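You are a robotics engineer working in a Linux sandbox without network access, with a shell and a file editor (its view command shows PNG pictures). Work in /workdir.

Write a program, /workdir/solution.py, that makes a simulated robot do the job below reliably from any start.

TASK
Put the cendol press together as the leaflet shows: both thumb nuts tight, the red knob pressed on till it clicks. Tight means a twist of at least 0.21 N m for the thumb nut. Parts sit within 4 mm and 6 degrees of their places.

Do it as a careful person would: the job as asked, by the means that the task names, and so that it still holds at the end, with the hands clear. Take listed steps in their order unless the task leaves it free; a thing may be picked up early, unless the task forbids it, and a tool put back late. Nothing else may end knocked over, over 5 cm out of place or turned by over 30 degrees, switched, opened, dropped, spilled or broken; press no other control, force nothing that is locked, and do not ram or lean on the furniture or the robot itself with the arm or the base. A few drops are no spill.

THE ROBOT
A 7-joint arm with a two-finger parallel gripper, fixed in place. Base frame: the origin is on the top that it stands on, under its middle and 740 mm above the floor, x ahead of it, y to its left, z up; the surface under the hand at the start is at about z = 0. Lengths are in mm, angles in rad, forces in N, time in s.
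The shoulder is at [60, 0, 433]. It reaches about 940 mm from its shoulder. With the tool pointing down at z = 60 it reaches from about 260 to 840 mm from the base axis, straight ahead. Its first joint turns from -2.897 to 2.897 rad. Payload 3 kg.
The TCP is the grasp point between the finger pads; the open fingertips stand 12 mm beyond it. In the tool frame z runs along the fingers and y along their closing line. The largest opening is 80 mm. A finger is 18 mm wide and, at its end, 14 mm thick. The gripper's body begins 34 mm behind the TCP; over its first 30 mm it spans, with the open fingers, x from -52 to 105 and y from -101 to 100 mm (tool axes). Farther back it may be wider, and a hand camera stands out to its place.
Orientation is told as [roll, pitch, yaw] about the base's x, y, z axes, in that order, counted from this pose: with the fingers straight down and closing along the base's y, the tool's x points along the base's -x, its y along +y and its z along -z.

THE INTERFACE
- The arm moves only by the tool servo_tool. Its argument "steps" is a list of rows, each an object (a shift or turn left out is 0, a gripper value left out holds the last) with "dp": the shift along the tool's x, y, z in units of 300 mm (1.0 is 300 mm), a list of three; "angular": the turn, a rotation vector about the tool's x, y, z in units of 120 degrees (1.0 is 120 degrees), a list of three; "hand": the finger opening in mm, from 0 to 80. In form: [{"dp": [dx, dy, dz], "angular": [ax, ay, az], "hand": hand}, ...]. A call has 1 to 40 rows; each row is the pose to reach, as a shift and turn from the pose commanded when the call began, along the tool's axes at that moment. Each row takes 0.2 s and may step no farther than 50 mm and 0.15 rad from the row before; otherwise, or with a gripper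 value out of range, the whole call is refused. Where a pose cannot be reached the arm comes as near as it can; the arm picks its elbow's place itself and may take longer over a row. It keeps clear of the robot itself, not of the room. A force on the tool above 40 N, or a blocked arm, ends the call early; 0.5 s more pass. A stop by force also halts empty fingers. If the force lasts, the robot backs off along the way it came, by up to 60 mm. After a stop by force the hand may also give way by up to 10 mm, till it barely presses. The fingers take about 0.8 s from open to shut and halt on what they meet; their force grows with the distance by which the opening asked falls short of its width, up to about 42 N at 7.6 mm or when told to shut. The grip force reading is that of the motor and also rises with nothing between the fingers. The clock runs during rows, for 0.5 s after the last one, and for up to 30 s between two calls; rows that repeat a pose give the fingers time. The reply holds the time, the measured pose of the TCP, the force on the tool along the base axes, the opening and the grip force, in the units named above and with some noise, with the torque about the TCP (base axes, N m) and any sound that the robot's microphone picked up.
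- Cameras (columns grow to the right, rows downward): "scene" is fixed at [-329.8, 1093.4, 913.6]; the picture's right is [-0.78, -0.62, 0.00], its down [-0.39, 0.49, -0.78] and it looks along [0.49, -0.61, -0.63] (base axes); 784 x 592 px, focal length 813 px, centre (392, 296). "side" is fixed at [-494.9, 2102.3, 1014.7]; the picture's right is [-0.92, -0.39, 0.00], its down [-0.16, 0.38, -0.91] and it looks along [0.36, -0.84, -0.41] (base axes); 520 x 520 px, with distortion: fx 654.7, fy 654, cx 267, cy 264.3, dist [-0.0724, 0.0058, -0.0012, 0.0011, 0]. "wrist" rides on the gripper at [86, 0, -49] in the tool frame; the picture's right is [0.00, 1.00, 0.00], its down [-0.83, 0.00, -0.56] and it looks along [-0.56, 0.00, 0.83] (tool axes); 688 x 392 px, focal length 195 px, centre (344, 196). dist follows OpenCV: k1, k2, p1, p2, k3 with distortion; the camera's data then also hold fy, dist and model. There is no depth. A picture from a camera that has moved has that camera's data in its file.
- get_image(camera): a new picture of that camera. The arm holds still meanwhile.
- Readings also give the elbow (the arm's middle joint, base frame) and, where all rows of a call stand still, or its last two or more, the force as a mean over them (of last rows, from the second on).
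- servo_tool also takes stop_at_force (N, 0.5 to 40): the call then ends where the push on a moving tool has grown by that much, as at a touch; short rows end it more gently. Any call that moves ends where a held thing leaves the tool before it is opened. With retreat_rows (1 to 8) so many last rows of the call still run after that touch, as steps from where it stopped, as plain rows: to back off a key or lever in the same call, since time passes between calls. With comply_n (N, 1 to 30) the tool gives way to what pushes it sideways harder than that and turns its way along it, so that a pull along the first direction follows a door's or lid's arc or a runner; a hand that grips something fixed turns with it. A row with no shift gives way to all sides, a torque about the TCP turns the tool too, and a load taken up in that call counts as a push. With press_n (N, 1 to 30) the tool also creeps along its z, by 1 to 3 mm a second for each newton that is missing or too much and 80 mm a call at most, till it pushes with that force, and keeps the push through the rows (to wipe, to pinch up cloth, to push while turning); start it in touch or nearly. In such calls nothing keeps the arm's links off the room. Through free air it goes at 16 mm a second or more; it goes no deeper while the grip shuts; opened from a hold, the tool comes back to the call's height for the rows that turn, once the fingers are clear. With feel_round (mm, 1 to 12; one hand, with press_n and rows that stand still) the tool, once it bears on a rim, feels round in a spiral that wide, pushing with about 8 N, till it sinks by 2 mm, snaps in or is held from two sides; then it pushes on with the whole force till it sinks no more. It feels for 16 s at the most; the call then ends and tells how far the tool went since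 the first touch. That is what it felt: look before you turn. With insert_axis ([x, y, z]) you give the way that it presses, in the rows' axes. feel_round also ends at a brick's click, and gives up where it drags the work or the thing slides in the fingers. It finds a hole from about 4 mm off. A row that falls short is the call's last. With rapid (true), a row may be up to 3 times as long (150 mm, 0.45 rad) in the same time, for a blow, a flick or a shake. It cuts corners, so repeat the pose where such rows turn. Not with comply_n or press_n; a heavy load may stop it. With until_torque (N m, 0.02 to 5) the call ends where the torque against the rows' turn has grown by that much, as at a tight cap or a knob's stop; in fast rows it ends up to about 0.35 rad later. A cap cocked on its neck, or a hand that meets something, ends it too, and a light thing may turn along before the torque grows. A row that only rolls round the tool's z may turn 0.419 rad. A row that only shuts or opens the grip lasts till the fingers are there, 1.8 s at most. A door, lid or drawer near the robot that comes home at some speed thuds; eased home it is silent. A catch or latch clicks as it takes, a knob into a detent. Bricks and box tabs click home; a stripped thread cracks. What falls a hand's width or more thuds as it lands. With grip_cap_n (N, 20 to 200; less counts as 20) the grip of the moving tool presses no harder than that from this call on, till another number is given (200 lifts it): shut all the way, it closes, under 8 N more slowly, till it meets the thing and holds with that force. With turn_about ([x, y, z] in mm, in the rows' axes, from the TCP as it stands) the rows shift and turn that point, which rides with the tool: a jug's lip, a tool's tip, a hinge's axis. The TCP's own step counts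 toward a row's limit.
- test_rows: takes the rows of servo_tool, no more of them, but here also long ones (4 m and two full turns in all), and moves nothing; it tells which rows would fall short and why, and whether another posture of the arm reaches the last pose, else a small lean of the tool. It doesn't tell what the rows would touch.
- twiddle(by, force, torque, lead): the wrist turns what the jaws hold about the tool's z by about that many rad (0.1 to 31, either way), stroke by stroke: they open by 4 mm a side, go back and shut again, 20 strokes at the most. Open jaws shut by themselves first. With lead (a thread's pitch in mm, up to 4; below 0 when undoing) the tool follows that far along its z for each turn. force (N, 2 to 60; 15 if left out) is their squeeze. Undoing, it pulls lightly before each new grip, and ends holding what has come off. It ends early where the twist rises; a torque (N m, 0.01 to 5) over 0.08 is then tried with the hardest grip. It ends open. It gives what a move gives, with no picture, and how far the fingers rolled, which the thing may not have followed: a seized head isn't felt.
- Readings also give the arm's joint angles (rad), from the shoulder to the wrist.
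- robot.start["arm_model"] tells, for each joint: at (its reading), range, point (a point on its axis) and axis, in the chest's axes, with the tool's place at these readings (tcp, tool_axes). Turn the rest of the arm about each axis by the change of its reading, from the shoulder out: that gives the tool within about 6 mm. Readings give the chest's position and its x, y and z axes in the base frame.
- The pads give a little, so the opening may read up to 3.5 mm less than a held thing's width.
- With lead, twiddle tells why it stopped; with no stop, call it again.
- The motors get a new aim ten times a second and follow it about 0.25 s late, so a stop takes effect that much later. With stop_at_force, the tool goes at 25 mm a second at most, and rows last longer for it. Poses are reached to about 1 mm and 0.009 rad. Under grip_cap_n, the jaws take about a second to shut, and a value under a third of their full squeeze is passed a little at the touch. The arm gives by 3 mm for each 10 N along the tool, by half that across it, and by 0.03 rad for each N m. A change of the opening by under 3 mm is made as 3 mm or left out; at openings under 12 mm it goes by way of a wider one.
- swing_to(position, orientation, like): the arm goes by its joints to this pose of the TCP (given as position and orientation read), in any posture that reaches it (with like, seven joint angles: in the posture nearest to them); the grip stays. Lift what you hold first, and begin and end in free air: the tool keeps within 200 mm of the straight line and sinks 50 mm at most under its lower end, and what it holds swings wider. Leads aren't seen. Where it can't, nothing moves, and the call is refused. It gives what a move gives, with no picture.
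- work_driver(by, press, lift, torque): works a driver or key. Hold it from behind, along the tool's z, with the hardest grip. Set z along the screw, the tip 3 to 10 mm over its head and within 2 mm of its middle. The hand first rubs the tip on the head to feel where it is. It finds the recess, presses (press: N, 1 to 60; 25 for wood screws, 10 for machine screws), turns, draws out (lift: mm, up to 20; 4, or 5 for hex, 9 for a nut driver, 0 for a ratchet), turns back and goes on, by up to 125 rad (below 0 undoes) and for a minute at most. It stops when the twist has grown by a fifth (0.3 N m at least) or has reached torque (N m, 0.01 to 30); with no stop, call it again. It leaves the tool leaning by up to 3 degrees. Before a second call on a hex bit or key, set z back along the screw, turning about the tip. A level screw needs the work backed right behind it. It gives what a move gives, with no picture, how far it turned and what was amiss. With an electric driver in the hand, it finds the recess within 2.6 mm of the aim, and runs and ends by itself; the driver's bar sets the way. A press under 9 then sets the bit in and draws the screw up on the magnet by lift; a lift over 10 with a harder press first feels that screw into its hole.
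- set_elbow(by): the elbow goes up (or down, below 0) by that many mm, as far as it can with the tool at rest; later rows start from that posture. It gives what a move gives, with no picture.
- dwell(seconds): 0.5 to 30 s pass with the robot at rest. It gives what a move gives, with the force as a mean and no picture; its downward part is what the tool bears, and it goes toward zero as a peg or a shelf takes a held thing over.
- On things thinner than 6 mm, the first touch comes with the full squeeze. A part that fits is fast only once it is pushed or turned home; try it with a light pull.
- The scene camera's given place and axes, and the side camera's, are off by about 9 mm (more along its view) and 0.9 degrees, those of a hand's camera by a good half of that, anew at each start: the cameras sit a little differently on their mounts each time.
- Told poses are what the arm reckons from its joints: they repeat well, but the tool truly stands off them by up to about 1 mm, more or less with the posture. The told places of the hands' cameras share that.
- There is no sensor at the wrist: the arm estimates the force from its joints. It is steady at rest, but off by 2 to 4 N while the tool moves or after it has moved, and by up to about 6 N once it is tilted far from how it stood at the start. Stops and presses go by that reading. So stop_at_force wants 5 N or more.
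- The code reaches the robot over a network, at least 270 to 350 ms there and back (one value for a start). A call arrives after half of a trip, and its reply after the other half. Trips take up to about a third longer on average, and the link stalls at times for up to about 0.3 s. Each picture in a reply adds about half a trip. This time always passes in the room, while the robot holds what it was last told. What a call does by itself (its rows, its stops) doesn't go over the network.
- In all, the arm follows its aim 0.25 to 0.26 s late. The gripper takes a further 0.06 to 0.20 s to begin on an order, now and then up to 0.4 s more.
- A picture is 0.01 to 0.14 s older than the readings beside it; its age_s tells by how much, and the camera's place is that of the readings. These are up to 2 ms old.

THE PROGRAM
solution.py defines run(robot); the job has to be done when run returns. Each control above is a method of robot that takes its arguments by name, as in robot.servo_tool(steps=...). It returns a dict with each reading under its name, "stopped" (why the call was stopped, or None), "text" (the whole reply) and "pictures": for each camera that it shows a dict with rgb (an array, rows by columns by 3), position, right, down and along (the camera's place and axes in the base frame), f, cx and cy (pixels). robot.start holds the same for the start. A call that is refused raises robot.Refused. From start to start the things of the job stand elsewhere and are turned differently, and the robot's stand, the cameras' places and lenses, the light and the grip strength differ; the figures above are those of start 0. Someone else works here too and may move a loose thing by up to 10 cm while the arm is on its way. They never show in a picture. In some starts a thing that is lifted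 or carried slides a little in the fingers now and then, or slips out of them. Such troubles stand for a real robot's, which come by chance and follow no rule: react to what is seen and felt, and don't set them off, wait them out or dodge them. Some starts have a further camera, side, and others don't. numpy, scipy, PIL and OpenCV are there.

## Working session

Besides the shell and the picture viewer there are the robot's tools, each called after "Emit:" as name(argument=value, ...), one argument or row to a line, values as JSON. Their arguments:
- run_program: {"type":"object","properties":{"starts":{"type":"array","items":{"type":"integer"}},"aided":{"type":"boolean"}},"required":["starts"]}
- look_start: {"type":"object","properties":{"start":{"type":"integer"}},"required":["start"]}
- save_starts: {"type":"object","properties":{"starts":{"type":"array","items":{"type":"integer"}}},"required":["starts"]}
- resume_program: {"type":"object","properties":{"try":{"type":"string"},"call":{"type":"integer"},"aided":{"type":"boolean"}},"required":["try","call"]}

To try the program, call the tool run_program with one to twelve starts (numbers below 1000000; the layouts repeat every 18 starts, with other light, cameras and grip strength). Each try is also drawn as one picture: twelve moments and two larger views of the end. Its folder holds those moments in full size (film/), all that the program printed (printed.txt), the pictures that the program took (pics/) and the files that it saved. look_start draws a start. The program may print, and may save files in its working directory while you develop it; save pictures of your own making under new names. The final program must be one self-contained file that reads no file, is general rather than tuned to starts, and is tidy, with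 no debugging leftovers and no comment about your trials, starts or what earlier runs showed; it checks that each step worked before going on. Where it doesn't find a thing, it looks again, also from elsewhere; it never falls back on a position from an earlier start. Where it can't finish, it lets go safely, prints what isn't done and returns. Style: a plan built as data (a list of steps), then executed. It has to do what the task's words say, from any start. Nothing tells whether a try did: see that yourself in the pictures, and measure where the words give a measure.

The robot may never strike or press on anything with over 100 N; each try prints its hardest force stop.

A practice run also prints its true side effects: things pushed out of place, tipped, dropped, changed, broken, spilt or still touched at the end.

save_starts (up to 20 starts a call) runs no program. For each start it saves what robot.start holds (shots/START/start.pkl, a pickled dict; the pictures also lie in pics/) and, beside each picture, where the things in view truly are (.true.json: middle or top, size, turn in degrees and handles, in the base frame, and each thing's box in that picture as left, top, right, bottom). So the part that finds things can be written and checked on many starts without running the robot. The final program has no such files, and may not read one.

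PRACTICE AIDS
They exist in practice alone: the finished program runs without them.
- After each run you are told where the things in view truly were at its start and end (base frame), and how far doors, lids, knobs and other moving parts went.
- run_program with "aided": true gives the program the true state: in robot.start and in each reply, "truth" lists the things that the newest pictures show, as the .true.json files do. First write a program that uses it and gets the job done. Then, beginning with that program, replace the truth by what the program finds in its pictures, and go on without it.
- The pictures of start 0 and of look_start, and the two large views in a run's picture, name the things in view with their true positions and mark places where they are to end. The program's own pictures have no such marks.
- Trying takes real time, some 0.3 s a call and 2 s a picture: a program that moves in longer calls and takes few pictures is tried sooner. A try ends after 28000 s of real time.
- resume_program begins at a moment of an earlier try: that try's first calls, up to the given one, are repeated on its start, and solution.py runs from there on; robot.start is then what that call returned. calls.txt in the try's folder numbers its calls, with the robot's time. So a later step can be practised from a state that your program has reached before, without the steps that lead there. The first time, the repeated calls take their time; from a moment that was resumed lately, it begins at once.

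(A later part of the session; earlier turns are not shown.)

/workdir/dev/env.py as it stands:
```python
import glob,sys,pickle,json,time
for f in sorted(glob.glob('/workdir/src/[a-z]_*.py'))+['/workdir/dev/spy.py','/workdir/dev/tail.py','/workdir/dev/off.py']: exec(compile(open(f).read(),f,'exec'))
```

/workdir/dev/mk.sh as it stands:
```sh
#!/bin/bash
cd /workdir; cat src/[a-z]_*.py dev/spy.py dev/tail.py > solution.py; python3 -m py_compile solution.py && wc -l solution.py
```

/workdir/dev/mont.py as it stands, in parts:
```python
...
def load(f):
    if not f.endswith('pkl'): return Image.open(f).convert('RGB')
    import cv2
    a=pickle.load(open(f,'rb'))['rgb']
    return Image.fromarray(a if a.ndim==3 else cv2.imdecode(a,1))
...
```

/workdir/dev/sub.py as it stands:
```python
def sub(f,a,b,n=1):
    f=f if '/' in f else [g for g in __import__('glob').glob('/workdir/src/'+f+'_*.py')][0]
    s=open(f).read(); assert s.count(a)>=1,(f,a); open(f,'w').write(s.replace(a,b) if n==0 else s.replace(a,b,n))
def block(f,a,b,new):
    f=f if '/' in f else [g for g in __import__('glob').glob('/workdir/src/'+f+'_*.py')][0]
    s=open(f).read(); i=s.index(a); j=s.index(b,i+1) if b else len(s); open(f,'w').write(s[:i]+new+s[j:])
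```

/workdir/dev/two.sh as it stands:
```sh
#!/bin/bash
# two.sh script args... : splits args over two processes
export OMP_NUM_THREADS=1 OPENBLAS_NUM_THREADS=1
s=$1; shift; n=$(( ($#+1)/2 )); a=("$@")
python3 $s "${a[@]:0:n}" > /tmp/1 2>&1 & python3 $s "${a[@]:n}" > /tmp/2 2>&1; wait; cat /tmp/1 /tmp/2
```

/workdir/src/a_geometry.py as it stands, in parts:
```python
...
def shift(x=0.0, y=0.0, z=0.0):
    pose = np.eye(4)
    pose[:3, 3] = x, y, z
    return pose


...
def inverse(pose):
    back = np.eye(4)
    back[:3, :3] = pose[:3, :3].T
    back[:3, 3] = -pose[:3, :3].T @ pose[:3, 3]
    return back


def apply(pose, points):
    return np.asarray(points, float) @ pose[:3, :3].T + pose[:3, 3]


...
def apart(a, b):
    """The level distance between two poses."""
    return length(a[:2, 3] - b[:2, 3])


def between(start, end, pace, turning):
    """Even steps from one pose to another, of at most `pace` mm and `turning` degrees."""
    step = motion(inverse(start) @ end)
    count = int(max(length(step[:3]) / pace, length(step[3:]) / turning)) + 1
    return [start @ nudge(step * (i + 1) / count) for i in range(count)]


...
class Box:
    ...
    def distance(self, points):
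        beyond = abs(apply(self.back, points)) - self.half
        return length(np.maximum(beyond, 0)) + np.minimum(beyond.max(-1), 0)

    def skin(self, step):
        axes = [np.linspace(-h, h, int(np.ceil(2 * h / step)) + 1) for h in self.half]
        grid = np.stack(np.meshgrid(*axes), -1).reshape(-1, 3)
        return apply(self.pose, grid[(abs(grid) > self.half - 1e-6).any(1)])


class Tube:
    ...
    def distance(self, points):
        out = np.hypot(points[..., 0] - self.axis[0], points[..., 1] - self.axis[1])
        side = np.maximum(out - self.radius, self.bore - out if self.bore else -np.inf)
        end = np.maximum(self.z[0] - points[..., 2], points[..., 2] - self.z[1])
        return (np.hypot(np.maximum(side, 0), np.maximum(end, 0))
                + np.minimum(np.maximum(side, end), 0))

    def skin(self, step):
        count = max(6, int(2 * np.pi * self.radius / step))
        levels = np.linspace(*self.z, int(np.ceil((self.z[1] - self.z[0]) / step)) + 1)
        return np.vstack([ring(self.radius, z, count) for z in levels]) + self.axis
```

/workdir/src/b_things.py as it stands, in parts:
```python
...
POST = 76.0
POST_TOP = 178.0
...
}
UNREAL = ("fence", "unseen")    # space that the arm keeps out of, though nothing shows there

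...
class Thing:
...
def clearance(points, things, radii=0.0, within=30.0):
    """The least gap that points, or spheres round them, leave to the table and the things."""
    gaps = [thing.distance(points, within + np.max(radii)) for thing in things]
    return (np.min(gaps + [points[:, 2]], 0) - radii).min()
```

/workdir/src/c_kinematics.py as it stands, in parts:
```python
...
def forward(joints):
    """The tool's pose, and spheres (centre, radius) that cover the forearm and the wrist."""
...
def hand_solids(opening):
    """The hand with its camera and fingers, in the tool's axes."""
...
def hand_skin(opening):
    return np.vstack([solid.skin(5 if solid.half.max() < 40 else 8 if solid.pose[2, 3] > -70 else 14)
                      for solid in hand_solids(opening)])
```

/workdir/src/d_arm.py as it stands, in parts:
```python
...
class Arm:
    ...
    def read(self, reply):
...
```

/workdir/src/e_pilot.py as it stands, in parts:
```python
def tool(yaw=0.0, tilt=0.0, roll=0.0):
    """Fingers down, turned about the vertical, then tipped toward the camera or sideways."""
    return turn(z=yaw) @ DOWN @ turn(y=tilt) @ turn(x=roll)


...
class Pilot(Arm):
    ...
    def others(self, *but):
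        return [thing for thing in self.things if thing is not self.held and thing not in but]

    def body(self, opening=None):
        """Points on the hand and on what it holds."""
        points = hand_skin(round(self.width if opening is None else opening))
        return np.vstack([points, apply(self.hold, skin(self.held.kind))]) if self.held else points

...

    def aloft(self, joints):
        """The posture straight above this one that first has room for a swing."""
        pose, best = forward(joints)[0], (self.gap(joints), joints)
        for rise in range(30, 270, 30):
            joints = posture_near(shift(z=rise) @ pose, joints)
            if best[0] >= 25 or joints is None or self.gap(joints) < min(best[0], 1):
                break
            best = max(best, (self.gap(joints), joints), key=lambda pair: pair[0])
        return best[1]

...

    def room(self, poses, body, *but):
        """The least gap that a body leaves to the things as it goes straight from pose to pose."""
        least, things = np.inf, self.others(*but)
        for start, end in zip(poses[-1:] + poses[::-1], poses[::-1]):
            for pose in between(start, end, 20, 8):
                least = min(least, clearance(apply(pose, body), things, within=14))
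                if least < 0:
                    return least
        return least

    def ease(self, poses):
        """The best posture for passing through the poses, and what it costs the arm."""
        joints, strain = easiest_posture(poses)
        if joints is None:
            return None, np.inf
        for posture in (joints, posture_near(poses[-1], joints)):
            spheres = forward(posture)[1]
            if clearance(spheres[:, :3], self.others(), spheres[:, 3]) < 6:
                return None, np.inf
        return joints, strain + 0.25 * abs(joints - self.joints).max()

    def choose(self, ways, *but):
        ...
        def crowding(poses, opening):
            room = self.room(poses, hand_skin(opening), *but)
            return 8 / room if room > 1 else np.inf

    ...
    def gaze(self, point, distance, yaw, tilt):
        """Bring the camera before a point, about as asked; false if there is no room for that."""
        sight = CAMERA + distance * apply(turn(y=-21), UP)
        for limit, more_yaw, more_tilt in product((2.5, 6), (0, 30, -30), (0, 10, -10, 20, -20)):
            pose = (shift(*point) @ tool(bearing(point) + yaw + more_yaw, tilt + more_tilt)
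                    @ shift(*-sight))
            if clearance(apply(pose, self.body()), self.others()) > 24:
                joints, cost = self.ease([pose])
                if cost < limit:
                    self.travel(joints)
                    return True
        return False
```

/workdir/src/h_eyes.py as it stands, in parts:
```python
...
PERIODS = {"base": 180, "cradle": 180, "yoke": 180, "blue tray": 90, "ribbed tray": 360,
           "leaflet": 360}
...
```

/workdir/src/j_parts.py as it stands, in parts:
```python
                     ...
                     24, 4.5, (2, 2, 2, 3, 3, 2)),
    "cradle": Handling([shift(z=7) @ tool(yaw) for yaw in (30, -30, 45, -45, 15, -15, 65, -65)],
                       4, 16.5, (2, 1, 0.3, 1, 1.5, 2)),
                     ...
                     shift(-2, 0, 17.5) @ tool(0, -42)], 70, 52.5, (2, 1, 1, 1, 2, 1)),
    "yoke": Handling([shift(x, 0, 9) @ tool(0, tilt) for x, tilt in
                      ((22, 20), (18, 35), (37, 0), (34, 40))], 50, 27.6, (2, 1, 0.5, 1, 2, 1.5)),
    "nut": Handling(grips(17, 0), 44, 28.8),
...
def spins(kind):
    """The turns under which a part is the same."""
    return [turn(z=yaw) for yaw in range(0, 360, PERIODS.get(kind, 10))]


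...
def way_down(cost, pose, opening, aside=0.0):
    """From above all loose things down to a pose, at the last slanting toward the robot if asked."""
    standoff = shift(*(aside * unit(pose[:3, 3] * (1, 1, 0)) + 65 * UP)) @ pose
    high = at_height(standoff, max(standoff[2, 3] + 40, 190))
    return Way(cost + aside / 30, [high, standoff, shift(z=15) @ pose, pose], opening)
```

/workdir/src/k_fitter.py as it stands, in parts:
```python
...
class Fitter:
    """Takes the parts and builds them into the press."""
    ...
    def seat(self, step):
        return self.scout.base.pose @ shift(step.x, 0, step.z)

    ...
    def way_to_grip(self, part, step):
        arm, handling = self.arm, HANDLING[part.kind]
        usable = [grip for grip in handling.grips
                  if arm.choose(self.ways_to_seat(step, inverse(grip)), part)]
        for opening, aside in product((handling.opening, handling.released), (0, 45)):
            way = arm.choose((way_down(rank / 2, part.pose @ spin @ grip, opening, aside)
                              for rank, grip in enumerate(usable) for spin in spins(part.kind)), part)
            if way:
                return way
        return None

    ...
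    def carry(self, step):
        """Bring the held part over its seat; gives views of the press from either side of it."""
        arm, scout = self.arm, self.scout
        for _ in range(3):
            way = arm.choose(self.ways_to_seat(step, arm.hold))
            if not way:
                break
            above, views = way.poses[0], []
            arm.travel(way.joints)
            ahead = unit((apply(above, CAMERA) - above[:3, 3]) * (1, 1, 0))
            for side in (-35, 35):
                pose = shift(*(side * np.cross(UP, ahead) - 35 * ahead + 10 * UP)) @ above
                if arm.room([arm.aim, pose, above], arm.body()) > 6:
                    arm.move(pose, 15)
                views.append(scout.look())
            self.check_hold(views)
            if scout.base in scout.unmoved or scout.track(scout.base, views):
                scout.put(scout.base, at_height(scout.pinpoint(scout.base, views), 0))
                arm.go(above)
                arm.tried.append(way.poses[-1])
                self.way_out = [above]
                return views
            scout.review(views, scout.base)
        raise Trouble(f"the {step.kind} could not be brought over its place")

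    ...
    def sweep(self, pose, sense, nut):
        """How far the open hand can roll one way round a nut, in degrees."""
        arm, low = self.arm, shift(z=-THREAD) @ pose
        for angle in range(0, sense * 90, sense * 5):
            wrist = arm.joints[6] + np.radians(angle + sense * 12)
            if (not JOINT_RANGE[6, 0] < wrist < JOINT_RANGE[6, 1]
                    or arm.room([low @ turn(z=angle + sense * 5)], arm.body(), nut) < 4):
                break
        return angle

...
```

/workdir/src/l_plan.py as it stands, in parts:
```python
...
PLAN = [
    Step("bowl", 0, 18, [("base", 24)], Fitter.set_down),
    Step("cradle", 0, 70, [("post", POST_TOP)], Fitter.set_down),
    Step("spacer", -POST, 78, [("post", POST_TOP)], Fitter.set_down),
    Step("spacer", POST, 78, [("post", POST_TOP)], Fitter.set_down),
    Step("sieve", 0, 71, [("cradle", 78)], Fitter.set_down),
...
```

```bash
cd /workdir && cat > /tmp/t.py <<'E'
exec(open('/workdir/dev/vis.py').read())
fitted=pickle.load(open('/workdir/dev/fitted.pkl','rb'))
for s in (7,17):
    class R: start=pickle.load(open(f'/workdir/shots/{s}/start.pkl','rb'))
    F=Fitter(R); arm=F.arm; arm.things+=[Thing(k,p) for k,p in fitted[s] if k in('base','nut','ribbed tray','leaflet')]
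    b=F.scout.base=one(arm.things,'base')
    arm.things+=[Thing(st.kind,F.seat(st)) for st in PLAN[:8]]
    Y=one(arm.things,'ribbed tray').pose@shift(0,-9,19)
    for tilt in (0,10,20,30,35,40,45,50):
        o=[]
        for x in (14,18,22,28,34,37,55,68):
            G=shift(x,0,9 if x<40 else 14)@tool(0,tilt)
            a=max(arm.room(way_down(0,Y@sp@G,40).poses,hand_skin(40)) for sp in spins('yoke'))
            c=max(arm.room([F.seat(PLAN[8])@sp@G],hand_skin(40)) for sp in spins('yoke'))
            o.append(f'{x}: {a:4.0f}/{c:3.0f}')
        print(s,tilt,' | '.join(o))
E
python3 /tmp/t.py
```

```text
7 0 14:  -14/ -4 | 18:  -15/ -4 | 22:  -14/ -3 | 28:  -13/ -1 | 34:   -9/  5 | 37:   -7/  7 | 55:    2/ 13 | 68:    2/  9
7 10 14:  -12/ -3 | 18:  -12/ -2 | 22:  -11/ -2 | 28:   -7/ -1 | 34:   -2/  4 | 37:   -0/  6 | 55:    1/ 14 | 68:    4/ 10
7 20 14:  -10/ -2 | 18:   -7/ -2 | 22:   -4/ -1 | 28:    0/  1 | 34:    4/  3 | 37:    6/  5 | 55:    0/ 14 | 68:    4/ 10
7 30 14:   -3/ -4 | 18:   -0/ -1 | 22:    1/ -1 | 28:    5/  1 | 34:    9/  3 | 37:    8/  2 | 55:   -1/ 11 | 68:    5/ 11
7 35 14:   -1/ -3 | 18:    1/ -3 | 22:    3/ -3 | 28:    8/  0 | 34:    9/  1 | 37:    8/ -1 | 55:   -1/ 10 | 68:    5/ 11
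7 40 14:    0/ -3 | 18:    3/ -3 | 22:    6/ -2 | 28:    9/ -1 | 34:    9/  0 | 37:    8/ -3 | 55:   -1/  9 | 68:    5/ 11
7 45 14:    3/ -4 | 18:    5/ -3 | 22:    8/ -3 | 28:    9/ -3 | 34:    8/ -1 | 37:    7/ -4 | 55:   -1/  8 | 68:    4/ 11
7 50 14:    5/ -4 | 18:    8/ -2 | 22:    9/ -4 | 28:    9/ -3 | 34:    8/ -2 | 37:    6/ -3 | 55:   -1/  7 | 68:    4/ 12
17 0 14:  -14/ -4 | 18:  -15/ -4 | 22:  -14/ -3 | 28:  -14/ -1 | 34:   -9/  5 | 37:   -7/  7 | 55:    2/ 13 | 68:    2/  9
17 10 14:  -12/ -3 | 18:  -12/ -2 | 22:  -12/ -2 | 28:   -7/ -1 | 34:   -3/  4 | 37:   -1/  6 | 55:    1/ 14 | 68:    4/ 10
17 20 14:  -10/ -2 | 18:   -8/ -2 | 22:   -5/ -1 | 28:   -1/  1 | 34:    4/  3 | 37:    6/  5 | 55:    0/ 14 | 68:    4/ 10
17 30 14:   -4/ -4 | 18:   -1/ -1 | 22:    0/ -1 | 28:    5/  1 | 34:    9/  3 | 37:    8/  2 | 55:   -1/ 11 | 68:    5/ 11
17 35 14:   -0/ -3 | 18:   -0/ -3 | 22:    3/ -3 | 28:    7/  0 | 34:    9/  1 | 37:    8/ -1 | 55:   -1/ 10 | 68:    5/ 11
17 40 14:   -0/ -3 | 18:    2/ -3 | 22:    5/ -2 | 28:    9/ -1 | 34:    9/  0 | 37:    8/ -3 | 55:   -1/  9 | 68:    5/ 11
17 45 14:    2/ -4 | 18:    5/ -3 | 22:    8/ -3 | 28:    9/ -3 | 34:    8/ -1 | 37:    7/ -4 | 55:   -1/  8 | 68:    4/ 11
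17 50 14:    4/ -4 | 18:    7/ -2 | 22:    9/ -4 | 28:    9/ -3 | 34:    8/ -2 | 37:    6/ -3 | 55:   -1/  7 | 68:    4/ 12
```

```bash
cd /workdir && python3 - <<'E'
exec(open('/workdir/dev/sub.py').read())
sub('j','''[shift(x, 0, 9) @ tool(0, tilt) for x, tilt in
                      ((22, 20), (18, 35), (37, 0), (34, 40))], 50''','''[shift(x, 0, z) @ tool(0, tilt) for x, z, tilt in
                      ((37, 10, 20), (37, 9, 0), (66, 14, 20))], 50''')
block('e','    def body(','    def aloft','''    def hand_gap(self, pose, opening, things, load=False, within=30.0):
        """The gap between the hand, with its load if asked, and the things."""
        points = hand_skin(opening)
        if load and self.held:
            points = np.vstack([points, apply(self.hold, skin(self.held.kind))])
        gap = clearance(apply(pose, points), things, within=within)
        tips = [apply(inverse(pose) @ thing.pose, TIPS[thing.kind]) for thing in things
                if thing.kind in TIPS and apart(pose, thing.pose) < 260]
        if tips and gap > 0:
            tips = np.vstack(tips)
            gap = min(gap, *(solid.distance(tips).min() - 4 for solid in hand_solids(opening)))
        return gap

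    def gap(self, joints):
        pose, spheres = forward(joints)
        return min(self.hand_gap(pose, round(self.width), self.others(), load=True),
                   clearance(spheres[:, :3], self.others(), spheres[:, 3]))

''')
block('e','    def room(','    def ease(','''    def room(self, poses, opening, *but, load=False):
        """The least gap that the hand leaves to the things as it goes straight from pose to pose."""
        least, things = np.inf, self.others(*but)
        for start, end in zip(poses[-1:] + poses[::-1], poses[::-1]):
            for pose in between(start, end, 20, 8):
                least = min(least, self.hand_gap(pose, round(opening), things, load, 14))
                if least < 0:
                    return least
        return least

''')
sub('e','self.room(poses, hand_skin(opening), *but)','self.room(poses, opening, *but)')
sub('e','clearance(apply(pose, self.body()), self.others()) > 24','self.hand_gap(pose, round(self.width), self.others(), load=True) > 24')
sub('k','arm.room([arm.aim, pose, above], arm.body())','arm.room([arm.aim, pose, above], arm.width, load=True)')
sub('k','arm.body(), nut)','arm.width, nut)')
sub('b','UNREAL = ','''# The ends of thin rods, which could pass between the points of a skin.
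TIPS = {"base": [(x, 0, POST_TOP - 2 - down) for x in (-POST, POST) for down in range(0, 60, 8)],
        "plunger": [(0, 0, 145 - down) for down in range(0, 60, 8)]}
UNREAL = ''')
s=open('dev/plantest.py').read()
import re
open('dev/plantest.py','w').write(re.sub(r'hand_skin\(([^)]*)\)',r'\1',s))
E
dev/two.sh dev/plantest.py 2 3 7 17 0 6; dev/mk.sh
```

```text
2 bow 14/14|cra 8/14 e2|spa 14/4|spa 14/4|sie(0.5) 3/2|bar 14/11|plu 14/14|lid(0.5) 11/5|yok(1.0) 4/11 e2|gap13|nut 5/8|nut 5/8|kno 10/14 27s
3 bow 14/14|cra 10/14 e3|spa(1.0) 14/7|spa 14/4|sie 3/3|bar 14/14|plu 14/14|lid(0.5) 11/5|yok(2.5) 4/11 e2|nut 5/8 e2|nut 5/8|kno 5/14 24s
7 bow 14/14|cra(1.5) 6/10 e3|spa(1.0) 14/7|spa 14/4|sie 3/3|bar 14/14|plu 14/14|lid(0.5) 11/5|HOOK x-70 r2.2|yok(1.5) 6/5|nut 5/8|nut 5/8|kno 10/14 20s
17 bow 13/14|cra(1.0) 10/10 e3|spa 14/4|spa 14/4|sie(0.5) 3/2|bar 14/14|plu 14/14|lid(0.5) 11/5|HOOK x70 r2.2|yok(1.5) 6/5|nut 5/8 e3|gap14|nut 5/8|kno 5/14 26s
0 bow 14/14|gap2|gap-0|cra(1.0) 2/10 e4|spa 13/4|spa(1.0) 14/7|sie(0.5) 3/2|bar 14/14|plu 14/14|lid(0.5) 11/5|HOOK x-0 r1.8|yok(0.5) 5/4 e3|nut 5/8 e3|nut 5/8 e3|kno(0.5) 2/14 24s
6 bow 14/14|cra(0.5) 6/14 e2|spa 14/4|spa 14/4|sie(0.5) 3/2|bar 14/11|plu 14/14|lid(0.5) 11/5|yok(1.0) 4/11|nut 5/8|nut 5/8|kno 9/14 19s
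1642 solution.py
```

Emit:
run_program(
  starts=[16],
  aided=true,
)

```text
start 16: the program ran to its end; ended at 71 s after 42 calls; force stops 0; side effects: press bowl is still touched; picture: runs/024_start16/film.png
truly, at the start (base frame, mm): press base middle [303.0, 274.0, 89.0], turned 169.0 degrees; enamel bowl middle [345.0, 475.0, 24.0], turned -90.0 degrees; spacer middle [360.0, 85.0, 41.0], turned -90.0 degrees; spacer middle [360.0, -65.0, 41.0], turned -90.0 degrees; cradle plate middle [263.0, 10.0, 23.0], turned -90.0 degrees; yoke bar middle [190.0, 10.0, 25.0], turned -90.0 degrees; sieve cup middle [210.0, 617.0, 15.0], turned -90.0 degrees; barrel middle [370.0, 617.0, 34.0], turned -90.0 degrees; plunger middle [290.0, 617.0, 78.0], turned -90.0 degrees; barrel lid middle [186.0, 449.0, 12.0], turned -69.0 degrees; thumb nut middle [360.0, 38.0, 12.0], turned -90.0 degrees; thumb nut middle [360.0, -18.0, 12.0], turned -90.0 degrees; palm knob middle [307.0, 563.0, 20.0], turned -92.0 degrees; draining tray middle [285.0, 535.0, 7.0], turned -90.0 degrees; cendol press leaflet middle [543.0, 352.0, 133.0], turned -90.0 degrees
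truly, at the end (base frame, mm): press base middle [303.0, 274.0, 89.0], turned 169.0 degrees; enamel bowl middle [345.0, 476.0, 25.0], turned -89.0 degrees; spacer middle [360.0, 85.0, 41.0], turned -90.0 degrees; spacer middle [360.0, -65.0, 41.0], turned -90.0 degrees; cradle plate middle [263.0, 10.0, 23.0], turned -90.0 degrees; yoke bar middle [190.0, 10.0, 25.0], turned -90.0 degrees; sieve cup middle [210.0, 617.0, 15.0], turned -90.0 degrees; barrel middle [370.0, 617.0, 34.0], turned -90.0 degrees; plunger middle [290.0, 617.0, 78.0], turned -90.0 degrees; barrel lid middle [186.0, 449.0, 12.0], turned -69.0 degrees; thumb nut middle [360.0, 38.0, 12.0], turned -90.0 degrees; thumb nut middle [360.0, -18.0, 12.0], turned -90.0 degrees; palm knob middle [307.0, 563.0, 20.0], turned -92.0 degrees; draining tray middle [285.0, 535.0, 7.0], turned -90.0 degrees; cendol press leaflet middle [543.0, 352.0, 133.0], turned -90.0 degrees; green napkin middle [288.0, 790.0, 15.0], its own corners [[259.0, 769.0, 1.0], [234.0, 800.0, 30.0], [226.0, 851.0, 3.0], [384.0, 716.0, 1.0]], 29% lying open
heck_hold([self.scout.look()])
    ~~~~~~~~~~~~~~~^^^^^^^^^^^^^^^^^^^^^
  File "solution.py", line 1340, in check_hold
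    self.scout.gauge(views, HANDLING[self.arm.held.kind].play)
    ~~~~~~~~~~~~~~~~^^^^^^^^^^^^^^^^^^^^^^^^^^^^^^^^^^^^^^^^^^
  File "solution.py", line 1149, in gauge
    slid = Fit(*start, np.maximum(play, (3, 0, 3, 0, 4, 0)), inverse(arm.hold))
  File "solution.py", line 864, in __init__
    self.play = np.array(play or (20, 20, 0.5, 0.05, 0.05, 20 if kind in PERIODS else 0.01))
                         ^^^^^^^^^^^^^^^^^^^^^^^^^^^^^^^^^^^^^^^^^^^^^^^^^^^^^^^^^^^^^^^^^^
ValueError: The truth value of an array with more than one element is ambiguous. Use a.any() or a.all()
```

```bash
cd /workdir && python3 - <<'E'
exec(open('/workdir/dev/sub.py').read())
sub('j','''[shift(x, 0, z) @ tool(0, tilt) for x, z, tilt in
                      ((37, 10, 20), (37, 9, 0), (66, 14, 20))], 50''','''[shift(37, 0, 10) @ tool(0, tilt) for tilt in (20, 0)],
                     50''')
sub('j','(30, -30, 45, -45, 15, -15, 65, -65)','(35, -35, 60, -60, 90, 15, -15)')
sub('k','rank / 2,','rank / 3,')
sub('h','''        self.play = np.array(play or (20, 20, 0.5, 0.05, 0.05, 20 if kind in PERIODS else 0.01))''','''        standing = (20, 20, 0.5, 0.05, 0.05, 20 if kind in PERIODS else 0.01)
        self.play = np.array(standing if play is None else play)''')
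E
dev/two.sh dev/plantest.py 0 4; dev/mk.sh
```

```text
0 bow 14/14|cra(0.6666666666666666) 7/3 e4|spa 13/4|spa(0.6666666666666666) 14/7|sie(0.3333333333333333) 3/2|bar 14/14|plu 14/14|lid(0.3333333333333333) 11/5|HOOK x-0 r1.8|yok(0.3333333333333333) 5/5 e3|nut 5/8 e3|nut 5/8 e3|kno(0.3333333333333333) 2/14 25s
4 bow 14/14|cra(1.0) 5/3 e4|spa 14/4|spa 14/4|sie(0.3333333333333333) 3/2|bar 14/14|plu 14/14|lid(0.3333333333333333) 11/5|HOOK x0 r1.8|gap13|gap13|yok(0.3333333333333333) 5/5 e3|nut 5/8 e3|nut 5/8 e2|kno 10/14 24s
1643 solution.py
```

Emit:
run_program(
  starts=[16],
  aided=true,
)

```text
start 16: the program ran to its end; ended at 835 s after 537 calls; force stops 0; side effects: press yoke is still touched; picture: runs/025_start16/film.png
truly, at the start (base frame, mm): press base middle [303.0, 274.0, 89.0], turned 169.0 degrees; enamel bowl middle [345.0, 475.0, 24.0], turned -90.0 degrees; spacer middle [360.0, 85.0, 41.0], turned -90.0 degrees; spacer middle [360.0, -65.0, 41.0], turned -90.0 degrees; cradle plate middle [263.0, 10.0, 23.0], turned -90.0 degrees; yoke bar middle [190.0, 10.0, 25.0], turned -90.0 degrees; sieve cup middle [210.0, 617.0, 15.0], turned -90.0 degrees; barrel middle [370.0, 617.0, 34.0], turned -90.0 degrees; plunger middle [290.0, 617.0, 78.0], turned -90.0 degrees; barrel lid middle [186.0, 449.0, 12.0], turned -69.0 degrees; thumb nut middle [360.0, 38.0, 12.0], turned -90.0 degrees; thumb nut middle [360.0, -18.0, 12.0], turned -90.0 degrees; palm knob middle [307.0, 563.0, 20.0], turned -92.0 degrees; draining tray middle [285.0, 535.0, 7.0], turned -90.0 degrees; cendol press leaflet middle [543.0, 352.0, 133.0], turned -90.0 degrees
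truly, at the end (base frame, mm): press base middle [303.0, 274.0, 89.0], turned 169.0 degrees; enamel bowl middle [303.0, 275.0, 38.0], turned 180.0 degrees; spacer middle [378.0, 258.0, 115.0], turned -101.0 degrees; spacer middle [228.0, 288.0, 115.0], turned -41.0 degrees; cradle plate middle [303.0, 274.0, 74.0], turned 169.0 degrees; yoke bar middle [303.0, 274.0, 163.0], turned 169.0 degrees; sieve cup middle [303.0, 275.0, 82.0], turned 48.0 degrees; barrel middle [303.0, 274.0, 112.0], turned -62.0 degrees; plunger middle [303.0, 274.0, 156.0], turned 109.0 degrees; barrel lid middle [303.0, 274.0, 144.0], turned -141.0 degrees; thumb nut middle [360.0, 38.0, 12.0], turned -90.0 degrees; thumb nut middle [360.0, -18.0, 12.0], turned -90.0 degrees; palm knob middle [307.0, 563.0, 20.0], turned -93.0 degrees; cendol press leaflet middle [543.0, 352.0, 133.0], turned -90.0 degrees; draining tray middle [285.0, 535.0, 7.0], turned -90.0 degrees; ribbed tray middle [285.0, 10.0, 10.0], turned -90.0 degrees
Trying again: the yoke sticks above its seat.
Trying again: the yoke sticks above its seat.
Stopping: the yoke sticks above its seat. Not fitted: yoke, nut, nut, knob.
```

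```bash
cd /workdir && cat > dev/n.sh <<'E'
#!/bin/bash
# n.sh rundir from to [exclude]
sed -n "/${2:-.}/,/${3:-NEVER}/p" runs/$1*/log.txt | grep -E '^(##|>>|REFUSED)' | grep -vE "${4:-track}" | sed 's/^## //; s/  */ /g; s/\[ /[/g; s/ \]/]/g; s/\b0\././g'
E
chmod +x dev/n.sh; dev/n.sh 025 . "STEP yoke" | cut -c1-150
```

```text
seek leaflet .6674560076427172 [543.52 352.87 -.52]
seek blue tray .6963913535867816 [285.72 534.03 .12]
seek ribbed tray .6948083102352778 [283.07 10.06 -2.27]
seek bowl .8823911921905145 [345.25 475.43 4.14]
seek sieve .705526223464175 [210.72 617.59 4.43]
seek knob .8022014643944759 [307.14 563.61 3.79]
seek lid .7428876959703773 [186.42 449.81 3.9]
seek plunger .7596742802880814 [290.55 617.39 4.32]
seek barrel .6404319860649796 [370.41 617.15 3.57]
seek yoke .7253914285905064 [190.08 10.48 18.8]
seek cradle .8900498340293999 [263.12 10.41 19.32]
seek spacer .8167226968979042 [360.12 -64.94 3.29]
seek spacer .7956825944673811 [360.52 85.47 3.61]
seek nut .8158649620350268 [360.08 -17.91 3.72]
seek nut .8337228705806272 [359.97 -17.77 3.8]
STEP bowl 0 cpu 9
pinpoint bowl 186 .97 [-.29 .06 -.1 .06 .02 .] err [. .3 .]
pinpoint bowl 266 .9 [.16 .01 -.15 .07 -.12 .] err [.2 .3 -.]
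gauge bowl 68 .82 .8 [-.78 .61 .38 .62 .03 -.7] [-1.23 .6 .34 .6 .14 -.17] err [.5 .5 .]
gauge bowl 65 .7 .7 [-.04 .1 -.13 -.12 .04 -.04] [-.05 .1 -.14 -.12 .04 -.03] err [-.2 -.4 .8]
gauge bowl 132 .77 .78 [-.27 -.72 .72 .01 -.23 -.18] [-.49 -.79 .83 .04 -.2 .02] err [.9 -1.7 -.4]
pinpoint base 609 .78 [.12 -.02 -.37 .06 -.06 -.04] err [.2 . -.6 -.4]
pinpoint base 607 .79 [.02 .01 -.58 .04 -.03 -.02] err [.2 . -.6 -.5]
gauge bowl 66 .77 .77 [-.1 -.08 .22 .05 -.02 -.08] [-.13 -.09 .23 .05 -.01 -.05] err [1.2 -1. .2]
pinpoint base 738 .74 [-.24 .02 -.79 .08 .03 -.05] err [.5 -. -.8 -.5]
gauge bowl 66 .74 .74 [-.03 .02 .01 .1 -.05 -.02] [-.03 .04 . .11 -.04 -.01] err [.5 -1.1 -.6]
gate bowl base (0, 0, 0) -5.6 [.3 -1.5 .2]
down bowl -1.0 [-1. -1.8 6.9]
inspect bowl 173 .86 [.23 -.97 -.19] .2 err [.2 . -.2]
>> The bowl is in place.
STEP cradle 0 cpu 11
pinpoint cradle 324 .74 [.32 .02 .3 -.04 -.06 .03] err [. .3 .6 -.1]
pinpoint cradle 441 .72 [. .12 -.07 -.01 -.09 -.1] err [.2 .3 .2 -.2]
gauge cradle 115 .63 .63 [-.62 .75 -.4 -.1 . -.01] [-.59 .82 -.42 -.06 -.06 .04] err [.1 .6 .6 -.2]
gauge cradle 112 .65 .66 [.04 -.08 -.04 .05 -. .04] [.05 -.05 -.04 .06 -.02 .06] err [.2 .3 .3 -.3]
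gauge cradle 224 .51 .51 [.06 -.03 .07 .06 .23 -.08] [.05 .16 .14 .13 .2 -.05] err [1.2 . .6 -.5]
pinpoint base 473 .81 [-.29 .1 -.49 -.29 .08 .03] err [.5 -.1 -.5 -.4]
pinpoint post 92 .63 [.23 -.15 -1.07 .02 -.02 -.] err [.2 -.5 -1.1]
pinpoint post 85 .73 [-.63 -.12 -.59 .01 -.01 -.] err [1.3 .4 -.6]
gauge cradle 112 .51 .51 [-.06 .33 .07 -.06 -.3 .06] [-.05 .43 .11 -.03 -.34 .09] err [1.1 -.4 .9 -.5]
pinpoint post 104 .66 [.11 -.1 -1.17 .02 -.01 .] err [.3 -.5 -1.2]
pinpoint post 97 .73 [-.6 -.11 -.59 .01 -.01 .] err [1.2 .4 -.6]
gauge cradle 110 .49 .5 [.03 .29 .09 .06 -.12 .13] [-.59 .54 .65 .2 -.48 .35] err [1.1 -.3 .1 -.7]
gate cradle post (0, 0, 0) -5.7 [-.6 -.5 -2.]
down cradle .6 [1.2 -4.7 8.7]
MOVED cradle [303. 274. 176.] [303. 274. 74.] tilt 0
inspect cradle 239 .63 [-.38 -.46 .06] .4 err [.9 -. .1 -.5]
>> The cradle is in place.
STEP spacer -76.0 cpu 13
pinpoint spacer 144 .89 [.21 .58 -2.26 . -.01 .] err [.9 1.4 -2.7]
pinpoint spacer 216 .86 [-.26 -.49 -.76 .04 -.04 .] err [.7 .9 -1.1]
gauge spacer 54 .93 .94 [.68 .27 -.12 .26 -.21 .07] [1.21 .31 -.45 .27 -.43 .08] err [.5 .6 -.8]
gauge spacer 54 .89 .89 [.06 .08 -.03 .09 -.19 .02] [.27 .09 -.16 .08 -.29 .02] err [.9 .7 -1.]
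gauge spacer 108 .91 .91 [.05 .02 -.02 -. -.05 -.] [.08 .02 -.04 . -.05 .] err [.8 1. -.2]
pinpoint base 327 .85 [-.18 .07 .46 .13 .14 -.05] err [.7 -.2 .5 -.5]
pinpoint post 92 .68 [.17 -.26 -.92 -. . -.] err [.4 -.6 -.7]
gauge spacer 54 .86 .86 [.1 -.01 -.05 -.02 -.02 -.01] [.19 -.01 -.11 -.02 -.05 -.01] err [.5 1. -.7]
pinpoint post 112 .7 [.11 -.14 -.8 -.01 .01 .] err [.5 -.7 -.6]
gauge spacer 54 .86 .87 [.05 .01 -.03 -.06 -.01 -.02] [.03 . -.02 -.07 -.02 -.02] err [.9 .4 -.1]
gate spacer post (0, 0, 0) -5.1 [.9 .4 -.5]
down spacer -.5 [-1.9 -.7 6.1]
MOVED spacer [377. 258. 211.] [377. 258. 115.] tilt 0
inspect spacer 92 .86 [-.87 -1.23 -2.04] .5 err [2. 1.6 -1.9]
>> The spacer is in place.
STEP spacer 76.0 cpu 16
pinpoint spacer 144 .89 [.67 .48 -2.04 .01 -.04 -.] err [1.3 .4 -2.7]
pinpoint spacer 216 .84 [-.59 -.17 .05 .02 -.09 .] err [.7 .2 -.7]
gauge spacer 53 .92 .94 [-.27 .97 -.13 .71 -.03 .2] [.06 .99 -.38 .71 -.73 .19] err [1. -.7 -.6]
gauge spacer 54 .94 .94 [.13 .12 -.1 .2 -.23 .05] [.54 .14 -.35 .19 -.39 .05] err [.8 -. -1.2]
gauge spacer 108 .95 .95 [.17 -.03 -.11 -.05 -.08 -.01] [.39 -.02 -.23 -.05 -.17 -.01] err [1. .4 -1.2]
pinpoint base 282 .81 [.37 .25 .21 .11 -.1 -.06] err [.3 -.4 .2 -.5]
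pinpoint post 92 .85 [-.17 -.08 -1.76 -.01 .02 -.] err [.6 .3 -1.8]
gauge spacer 54 .92 .92 [.04 .01 -.06 -.02 -.04 -.01] [.27 .02 -.19 -.02 -.13 -.01] err [.9 1.2 -.7]
pinpoint post 112 .85 [-.17 -.09 -1.68 -.02 .02 -.] err [.6 .3 -1.7]
gauge spacer 54 .93 .93 [.05 -.01 -.02 -.04 -.02 -.01] [.17 -.01 -.09 -.05 -.06 -.02] err [.6 1.3 -.6]
gate spacer post (0, 0, 0) -5.6 [.4 -.1 -.6]
down spacer -.7 [-.9 -1.6 5.8]
MOVED spacer [228. 288. 210.] [228. 289. 115.] tilt 0
inspect spacer 90 .89 [-.5 -1.72 -2.11] .6 err [1.6 1.4 -2.2]
>> The spacer is in place.
STEP sieve 0 cpu 19
pinpoint sieve 248 .78 [-.16 -.23 -.28 -.02 .05 .] err [.2 .3 .1]
pinpoint sieve 352 .77 [-.07 -.04 -.2 -.05 .11 -.] err [.2 .3 .2]
gauge sieve 75 .78 .77 [.19 1.24 -.16 -.19 .27 .07] [.4 1.42 -.33 -.26 .28 .09] err [-.1 -.1 .3]
gauge sieve 74 .76 .77 [-.28 -.12 .13 .07 -.01 -.02] [-.48 -.18 .28 .07 -.08 -.03] err [-.4 .5 -.3]
gauge sieve 148 .82 .82 [.6 .1 -.38 .22 .24 -.09] [.76 .13 -.51 .21 .29 -.08] err [1.2 -1.4 1.3]
pinpoint base 91 .84 [-1.2 -.37 .37 -.09 -.02 .25] err [1.5 -.3 .4 -.3]
pinpoint cradle 194 .73 [.69 -.12 .51 -.02 -.04 -.12] err [1.3 .3 .5 -.5]
gauge sieve 74 .79 .79 [-. .02 -.03 -.09 -.06 .03] [.02 .02 -.05 -.08 -.05 .03] err [1.5 -.6 1.6]
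pinpoint cradle 253 .69 [.8 -.04 .68 -.04 .01 -.29] err [1.2 .2 .7 -.7]
gauge sieve 74 .76 .76 [.09 .03 -.08 -.14 .04 .05] [.15 .02 -.13 -.15 .05 .06] err [1.4 -.7 1.2]
gate sieve cradle (0, 0, 0) -4.8 [-.4 -.2 -2.]
down sieve .3 [-.5 -.6 1.8]
inspect sieve 179 .77 [1.16 -.62 -.15] 1.0 err [.5 -.5 -.1]
>> The sieve is in place.
STEP barrel 0 cpu 21
pinpoint barrel 212 .72 [.65 -.15 .22 .01 -. -.] err [1.1 . -.2]
pinpoint barrel 318 .67 [.06 -.13 .17 -. -.06 -.] err [1.1 -.1 -.3]
gauge barrel 94 .67 .65 [-.69 .29 .08 .11 .16 -.01] [-.95 .18 .1 -.01 .49 -.] err [.6 -.4 -.3]
gauge barrel 94 .55 .55 [-.07 .07 .04 -.25 -.11 .] [-.06 .13 .02 -.26 -.12 .01] err [.5 -.5 -1.]
gauge barrel 188 .65 .57 [.01 -.19 .03 .07 -.13 .] [1.17 -.03 -1.04 -.05 -.67 .] err [.2 -.9 -.9]
pinpoint base 179 .9 [.88 -.19 -.2 . .08 -.18] err [.7 .1 -.2 -.5]
pinpoint sieve 215 .69 [-.81 -.68 -1. . . .] err [.6 -.2 -1.]
gauge barrel 95 .7 .69 [.42 -.01 -.15 -.08 .38 .] [.52 -.1 -.2 -.14 .35 .] err [1.2 -.7 .4]
pinpoint sieve 274 .67 [-.87 -.43 -.23 -.04 .01 .] err [.5 -.4 -.2]
gauge barrel 93 .6 .69 [.12 -.01 -.04 -.05 .03 .] [1.07 .08 -1.32 .01 -1.12 -.] err [.7 -.5 -.2]
gate barrel sieve (0, 0, 0) -3.9 [.6 -1.3 .]
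down barrel 1.2 [-.1 -1.4 .3]
MOVED barrel [303. 275. 117.] [302. 275. 112.] tilt 0
inspect barrel 212 .65 [-.63 -1.91 .67] .5 err [2.5 .8 .7]
>> The barrel is in place.
STEP plunger 0 cpu 23
pinpoint plunger 186 .76 [.06 -.24 .59 .01 .01 -.] err [.6 .4 .9]
pinpoint plunger 279 .78 [.15 -.08 .64 .05 .1 -.] err [.7 .3 1.]
gauge plunger 94 .76 .82 [.13 -.01 -.03 .23 -.22 .08] [1.46 -.15 .84 .15 -1.04 .06] err [1.1 .1 1.]
gauge plunger 89 .83 .85 [-.02 .2 -.02 . -.04 .] [.07 .16 -.08 -.02 -.06 -.01] err [.4 -.6 .5]
gauge plunger 180 .83 .85 [-1.55 -.03 .04 .02 .53 .01] [-2.08 -.08 .47 .01 .6 .01] err [-.3 -.5 .1]
pinpoint base 186 .85 [-.03 .34 .49 -. .03 .02] err [.6 -.3 .5 -.4]
pinpoint barrel 160 .68 [-1.86 .61 -.5 .01 -. .] err [.5 .1 -.5]
gauge plunger 92 .83 .82 [-.18 -.03 .04 -.04 .05 -.02] [-.5 -.03 1.34 -.05 -.21 -.02] err [-.4 .2 .1]
pinpoint barrel 220 .64 [-2.11 .71 -.45 .02 -. .] err [.2 . -.5]
gauge plunger 92 .79 .77 [-.1 -.03 -.04 .04 .27 .02] [1.48 .14 2.07 .13 -1.16 .05] err [.1 -1.1 -.2]
gate plunger barrel (0, 0, 0) -5.2 [.3 -1.2 .8]
down plunger .0 [-2.3 -2.7 9.8]
MOVED plunger [302. 276. 211.] [302. 275. 156.] tilt 0
inspect plunger 135 .76 [1.96 -1.38 .48] .6 err [-.2 .4 .5]
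>> The plunger is in place.
STEP lid 0 cpu 26
pinpoint lid 155 .76 [-.01 -.2 -.09 -. . -.] err [.4 .5 -.2]
pinpoint lid 229 .72 [-.07 -.05 -.1 -.01 .01 .] err [.3 .5 -.2]
gauge lid 66 .69 .77 [.51 .31 -.26 -.44 1.14 -.38] [-1.67 .88 1.21 .07 -.64 .08] err [-.3 -.3 .4]
gauge lid 67 .81 .81 [1.99 -.19 -.27 .01 -.52 .01] [2.03 -.19 -.26 .02 -.59 .01] err [-.4 .2 -.9]
gauge lid 128 .69 .68 [-.33 -.12 -.09 -.46 1.04 -.43] [-.35 -.12 -.21 -.43 1.38 -.4] err [-.2 .3 -.2]
pinpoint base 128 .87 [.06 .07 -.76 .01 .02 -.03] err [.5 -.4 -.8 -.7]
pinpoint plunger 38 .69 [-.91 .01 -.29 .01 -.03 .] err [.5 .6 -.3]
gauge lid 66 .66 .66 [.24 -.16 .03 -.16 -.35 -.15] [.24 -.16 .04 -.15 -.37 -.14] err [.3 .2 -.9]
pinpoint plunger 38 .69 [-.91 .01 -.29 .01 -.03 .] err [.5 .6 -.3]
gauge lid 65 .78 .77 [-.12 -.04 -.06 -.13 .24 -.12] [-.13 -.02 -.21 -.08 .68 -.07] err [.6 .1 -.4]
gate lid plunger (0, 0, 0) -5.4 [. .5 -.4]
pinpoint barrel 113 .75 [-1.59 .6 1.09 -. -. -.] err [.6 .1 1.1]
gauge lid 66 .65 .66 [.16 -.04 -.17 -.08 .44 -.08] [.16 -.03 -.2 -.07 .52 -.07] err [.1 .1 -.4]
pinpoint barrel 113 .75 [-1.59 .6 1.09 -. -. -.] err [.6 .1 1.1]
gauge lid 66 .67 .67 [.07 .01 -.07 .09 .1 .08] [.07 .01 -.09 .09 .14 .08] err [.2 .7 -.4]
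gate lid barrel (0, 0, 0) -5.4 [.1 -1.6 -1.6]
down lid -.3 [-3.8 . 8.9]
inspect lid 115 .73 [.61 -1.67 -.97] 1.2 err [-.1 .3 -1.]
>> The lid is in place.
STEP yoke 0 cpu 29
pinpoint yoke 205 .73 [.51 .05 .34 . -.03 -.03] err [.6 .4 .1 -.1]
MOVED yoke [190. 10. 25.] [275. 14. 25.] tilt 0
seek yoke .7199705357333552 [275.09 14.41 18.78]
pinpoint yoke 232 .74 [.19 -.06 .23 -. -.01 -.07] err [. .2 . -.]
pinpoint yoke 330 .73 [-.02 .17 .32 .01 .01 -.02] err [.2 .2 .1 -.]
gauge yoke 80 .8 .79 [.03 .26 -.13 .19 -.09 .18] [.05 .28 -.15 .19 -.09 .18] err [.5 .2 .2 -.2]
gauge yoke 81 .85 .85 [-.32 .05 .26 -.1 -.07 -.01] [-.34 .05 .27 -.09 -.07 -.] err [.6 .1 .2 -.2]
gauge yoke 162 .82 .82 [-.02 -.01 -.02 -.28 -.02 -.02] [-.01 -.01 -.02 -.28 -.02 -.02] err [.5 .2 .8 .2]
pinpoint base 36 .59 [.38 .15 .57 -.04 -.01 .13] err [.1 -.4 .6 -.6]
pinpoint post 18 .49 [-1.82 -2.91 .14 . -. .] err [2.3 1.3 .3]
pinpoint post 0 .0 [. . . . . .] err [.3 .3 -.2]
pinpoint plunger 37 .7 [-2.08 -.16 . -. -.01 .] err [1.2 1. .]
gauge yoke 80 .76 .76 [-.01 -.08 .03 -.22 .04 .06] [-. -.09 .03 -.22 .04 .06] err [-. .1 .5 -.6]
pinpoint post 18 .49 [-1.82 -2.91 .14 . -. .] err [2.3 1.3 .3]
pinpoint post 0 .0 [. . . . . .] err [.3 .3 -.2]
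pinpoint plunger 37 .7 [-2.08 -.16 . -. -.01 .] err [1.2 1. .]
gauge yoke 80 .78 .78 [-.02 .02 .01 -.1 -.04 -.04] [-.01 .03 .01 -.1 -.04 -.05] err [-. .2 .7 -.5]
gate yoke plunger (0, 0, 0) -5.0 [.4 -.5 -.4]
pinpoint post 18 .49 [-1.82 -2.91 .14 . -. .] err [2.3 1.3 .3]
pinpoint post 0 .0 [. . . . . .] err [.3 .3 -.2]
gauge yoke 80 .64 .65 [.36 -.01 -.09 -.44 .11 .06] [.39 -.01 -.11 -.48 .1 .06] err [-.4 .6 1.1 -.6]
pinpoint post 18 .49 [-1.82 -2.91 .14 . -. .] err [2.3 1.3 .3]
pinpoint post 0 .0 [. . . . . .] err [.3 .3 -.2]
gauge yoke 80 .61 .62 [.15 -.04 -.1 -.56 -.2 -.01] [.16 -.04 -.11 -.58 -.2 -.01] err [-.6 .4 .9 -.6]
gate yoke post (0, 0, 0) .0 [-2.6 -.4 -.2]
gauge yoke 80 .62 .62 [.01 -.04 -.07 .18 -.1 .03] [.01 -.04 -.07 .16 -.1 .03] err [-.8 .4 1.2 -.6]
pinpoint post 18 .49 [-1.82 -2.91 .14 . -. .] err [2.3 1.3 .3]
pinpoint post 0 .0 [. . . . . .] err [.3 .3 -.2]
gauge yoke 80 .32 .57 [-1.57 -.03 -.29 .08 -2.08 .05] [.2 .11 -.01 -.29 -4.17 .37] err [2. -.4 8.5 .4]
gate yoke post (0, 0, 0) -.5 [-.2 .2 -.8]
gauge yoke 80 .59 .56 [-.05 -.02 -.01 -.09 -.12 -.02] [-.31 .07 1.04 .12 .75 -.07] err [.7 .2 7.1 .1]
pinpoint post 18 .49 [-1.82 -2.91 .14 . -. .] err [2.3 1.3 .3]
pinpoint post 0 .0 [. . . . . .] err [.3 .3 -.2]
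gauge yoke 80 .62 .62 [.25 -.08 -.09 .16 -.16 .02] [.26 -.08 -.09 .12 -.17 .02] err [-.5 .7 .9 -.4]
gate yoke post [.87 .5 .] .0 [-1. -.4 -.2]
gauge yoke 80 .64 .64 [-.04 . -.01 .18 -.03 .] [-.04 . -.01 .18 -.02 .] err [-.7 .5 .6 -.3]
pinpoint post 18 .49 [-1.82 -2.91 .14 . -. .] err [2.3 1.3 .3]
pinpoint post 0 .0 [. . . . . .] err [.3 .3 -.2]
gauge yoke 80 .6 .6 [.13 -.01 -.06 .09 -.35 -.05] [.13 -.01 -.07 .08 -.35 -.05] err [-.5 .7 .7 -.2]
gate yoke post [. 1. .] .2 [-.5 -.8 .]
gauge yoke 80 .65 .65 [-.08 .03 .03 .19 -.04 -.01] [-.09 .03 .04 .15 -.04 -.01] err [-.3 .5 .6 -.2]
pinpoint post 18 .49 [-1.82 -2.91 .14 . -. .] err [2.3 1.3 .3]
pinpoint post 0 .0 [. . . . . .] err [.3 .3 -.2]
gauge yoke 80 .33 .6 [-.51 .12 .46 -.1 .05 -.6] [.27 -.04 -.02 -.11 -4.71 -.06] err [-.2 .1 10.3 .2]
gate yoke post [-.87 .5 .] .3 [-.5 -.6 9.5]
gauge yoke 85 .64 .64 [.04 .02 -.05 .16 -.07 .03] [.05 .02 -.05 .18 -.07 .03] err [-.1 .5 8. -.2]
pinpoint post 18 .49 [-1.82 -2.91 .14 . -. .] err [2.3 1.3 .3]
pinpoint post 0 .0 [. . . . . .] err [.3 .3 -.2]
gauge yoke 85 .63 .54 [.01 .09 .06 -.03 -1.17 .01] [-3.02 .08 .36 .28 -.57 .03] err [.1 -.2 1.3 .4]
gate yoke post [-.87 -.5 .] -5.1 [-.4 -.4 .1]
down yoke 10.5 [-.2 1. .7]
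>> Trying again: the yoke sticks above its seat.
gauge yoke 170 .83 .83 [-.43 -.01 -.22 .29 1.08 .25] [-.44 -. -.22 .18 1.09 .22] err [-.3 -.2 1.5 .2]
pinpoint base 69 .83 [-.05 -.29 .4 .01 .02 .08] err [.2 -.2 .4 -.5]
pinpoint post 30 .68 [-2.18 -.85 -.11 . -. .] err [2.4 -.4 .1]
pinpoint post 0 .0 [. . . . . .] err [.3 .5 -.2]
pinpoint plunger 40 .56 [-2.16 1.6 . .01 .01 -.] err [.9 .7 .]
gauge yoke 86 .81 .81 [.04 .03 -.02 .16 -.01 .01] [.04 .04 -.02 .16 -.01 .01] err [.1 .7 .5 -.3]
pinpoint post 30 .68 [-2.18 -.85 -.11 . -. .] err [2.4 -.4 .1]
pinpoint post 0 .0 [. . . . . .] err [.3 .5 -.2]
pinpoint plunger 40 .56 [-2.16 1.6 . .01 .01 -.] err [.9 .7 .]
gauge yoke 86 .81 .81 [-.03 -. -.01 .11 -.04 .01] [-.02 -. -.02 .11 -.04 .01] err [-.2 .4 .5 -.3]
gate yoke plunger (0, 0, 0) -5.2 [-1.4 -.2 -.4]
pinpoint post 30 .68 [-2.18 -.85 -.11 . -. .] err [2.4 -.4 .1]
pinpoint post 0 .0 [. . . . . .] err [.3 .5 -.2]
gauge yoke 86 .76 .77 [.64 .05 -.1 .03 -.11 -.05] [.66 .04 -.11 .04 -.1 -.04] err [-.2 .3 .3 -.2]
pinpoint post 30 .68 [-2.18 -.85 -.11 . -. .] err [2.4 -.4 .1]
pinpoint post 0 .0 [. . . . . .] err [.3 .5 -.2]
gauge yoke 86 .62 .63 [.04 -.15 .05 -.02 -.2 .04] [.08 -.16 .02 -.01 -.18 .04] err [-.4 .7 .1 -.2]
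gate yoke post (0, 0, 0) -5.7 [-.5 -2.1 .9]
down yoke 10.0 [2. .4 -.1]
>> Trying again: the yoke sticks above its seat.
gauge yoke 172 .76 .76 [-.51 .09 -.15 .05 -.12 -.19] [-.49 .09 -.18 .09 -.15 -.19] err [.9 -.7 .8 -.2]
pinpoint base 68 .87 [-.19 .06 .05 -.05 .01 .06] err [.4 -.3 . -.4]
pinpoint post 0 .0 [. . . . . .] err [.3 -.8 .2]
pinpoint post 26 .72 [-1.21 -.36 -.26 -. -. -.] err [1.7 .4 -.5]
pinpoint plunger 43 .65 [-2.28 2.05 . -.02 -.03 -.] err [1.3 .1 .]
gauge yoke 86 .76 .76 [-.18 .04 .12 -.1 -.05 -.] [-.19 .03 .14 -.16 -.04 -.] err [-.1 -.2 -.2 .3]
pinpoint post 0 .0 [. . . . . .] err [.3 -.8 .2]
pinpoint post 26 .72 [-1.21 -.36 -.26 -. -. -.] err [1.7 .4 -.5]
pinpoint plunger 43 .65 [-2.28 2.05 . -.02 -.03 -.] err [1.3 .1 .]
gauge yoke 86 .78 .78 [.01 -.01 -.01 -.13 -.01 -.03] [.01 -.01 -. -.13 -.02 -.03] err [.2 -1.1 -.2 .3]
gate yoke plunger (0, 0, 0) -4.8 [.5 -1.2 .1]
pinpoint post 0 .0 [. . . . . .] err [.3 -.8 .2]
pinpoint post 26 .72 [-1.21 -.36 -.26 -. -. -.] err [1.7 .4 -.5]
gauge yoke 86 .71 .71 [.59 . -.06 -.18 -.1 -.03] [.6 -.01 .01 -.38 -.04 -.06] err [.9 -.5 .4 .3]
pinpoint post 0 .0 [. . . . . .] err [.3 -.8 .2]
pinpoint post 26 .72 [-1.21 -.36 -.26 -. -. -.] err [1.7 .4 -.5]
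gauge yoke 86 .64 .63 [.1 -.11 -.12 .07 -.04 .06] [.12 -.11 -.13 .11 -.05 .07] err [1.4 -.6 1. -.7]
gate yoke post (0, 0, 0) -4.9 [-.5 -.3 .6]
down yoke 7.9 [1.6 -.7 1.8]
>> Stopping: the yoke sticks above its seat. Not fitted: yoke, nut, nut, knob.
```

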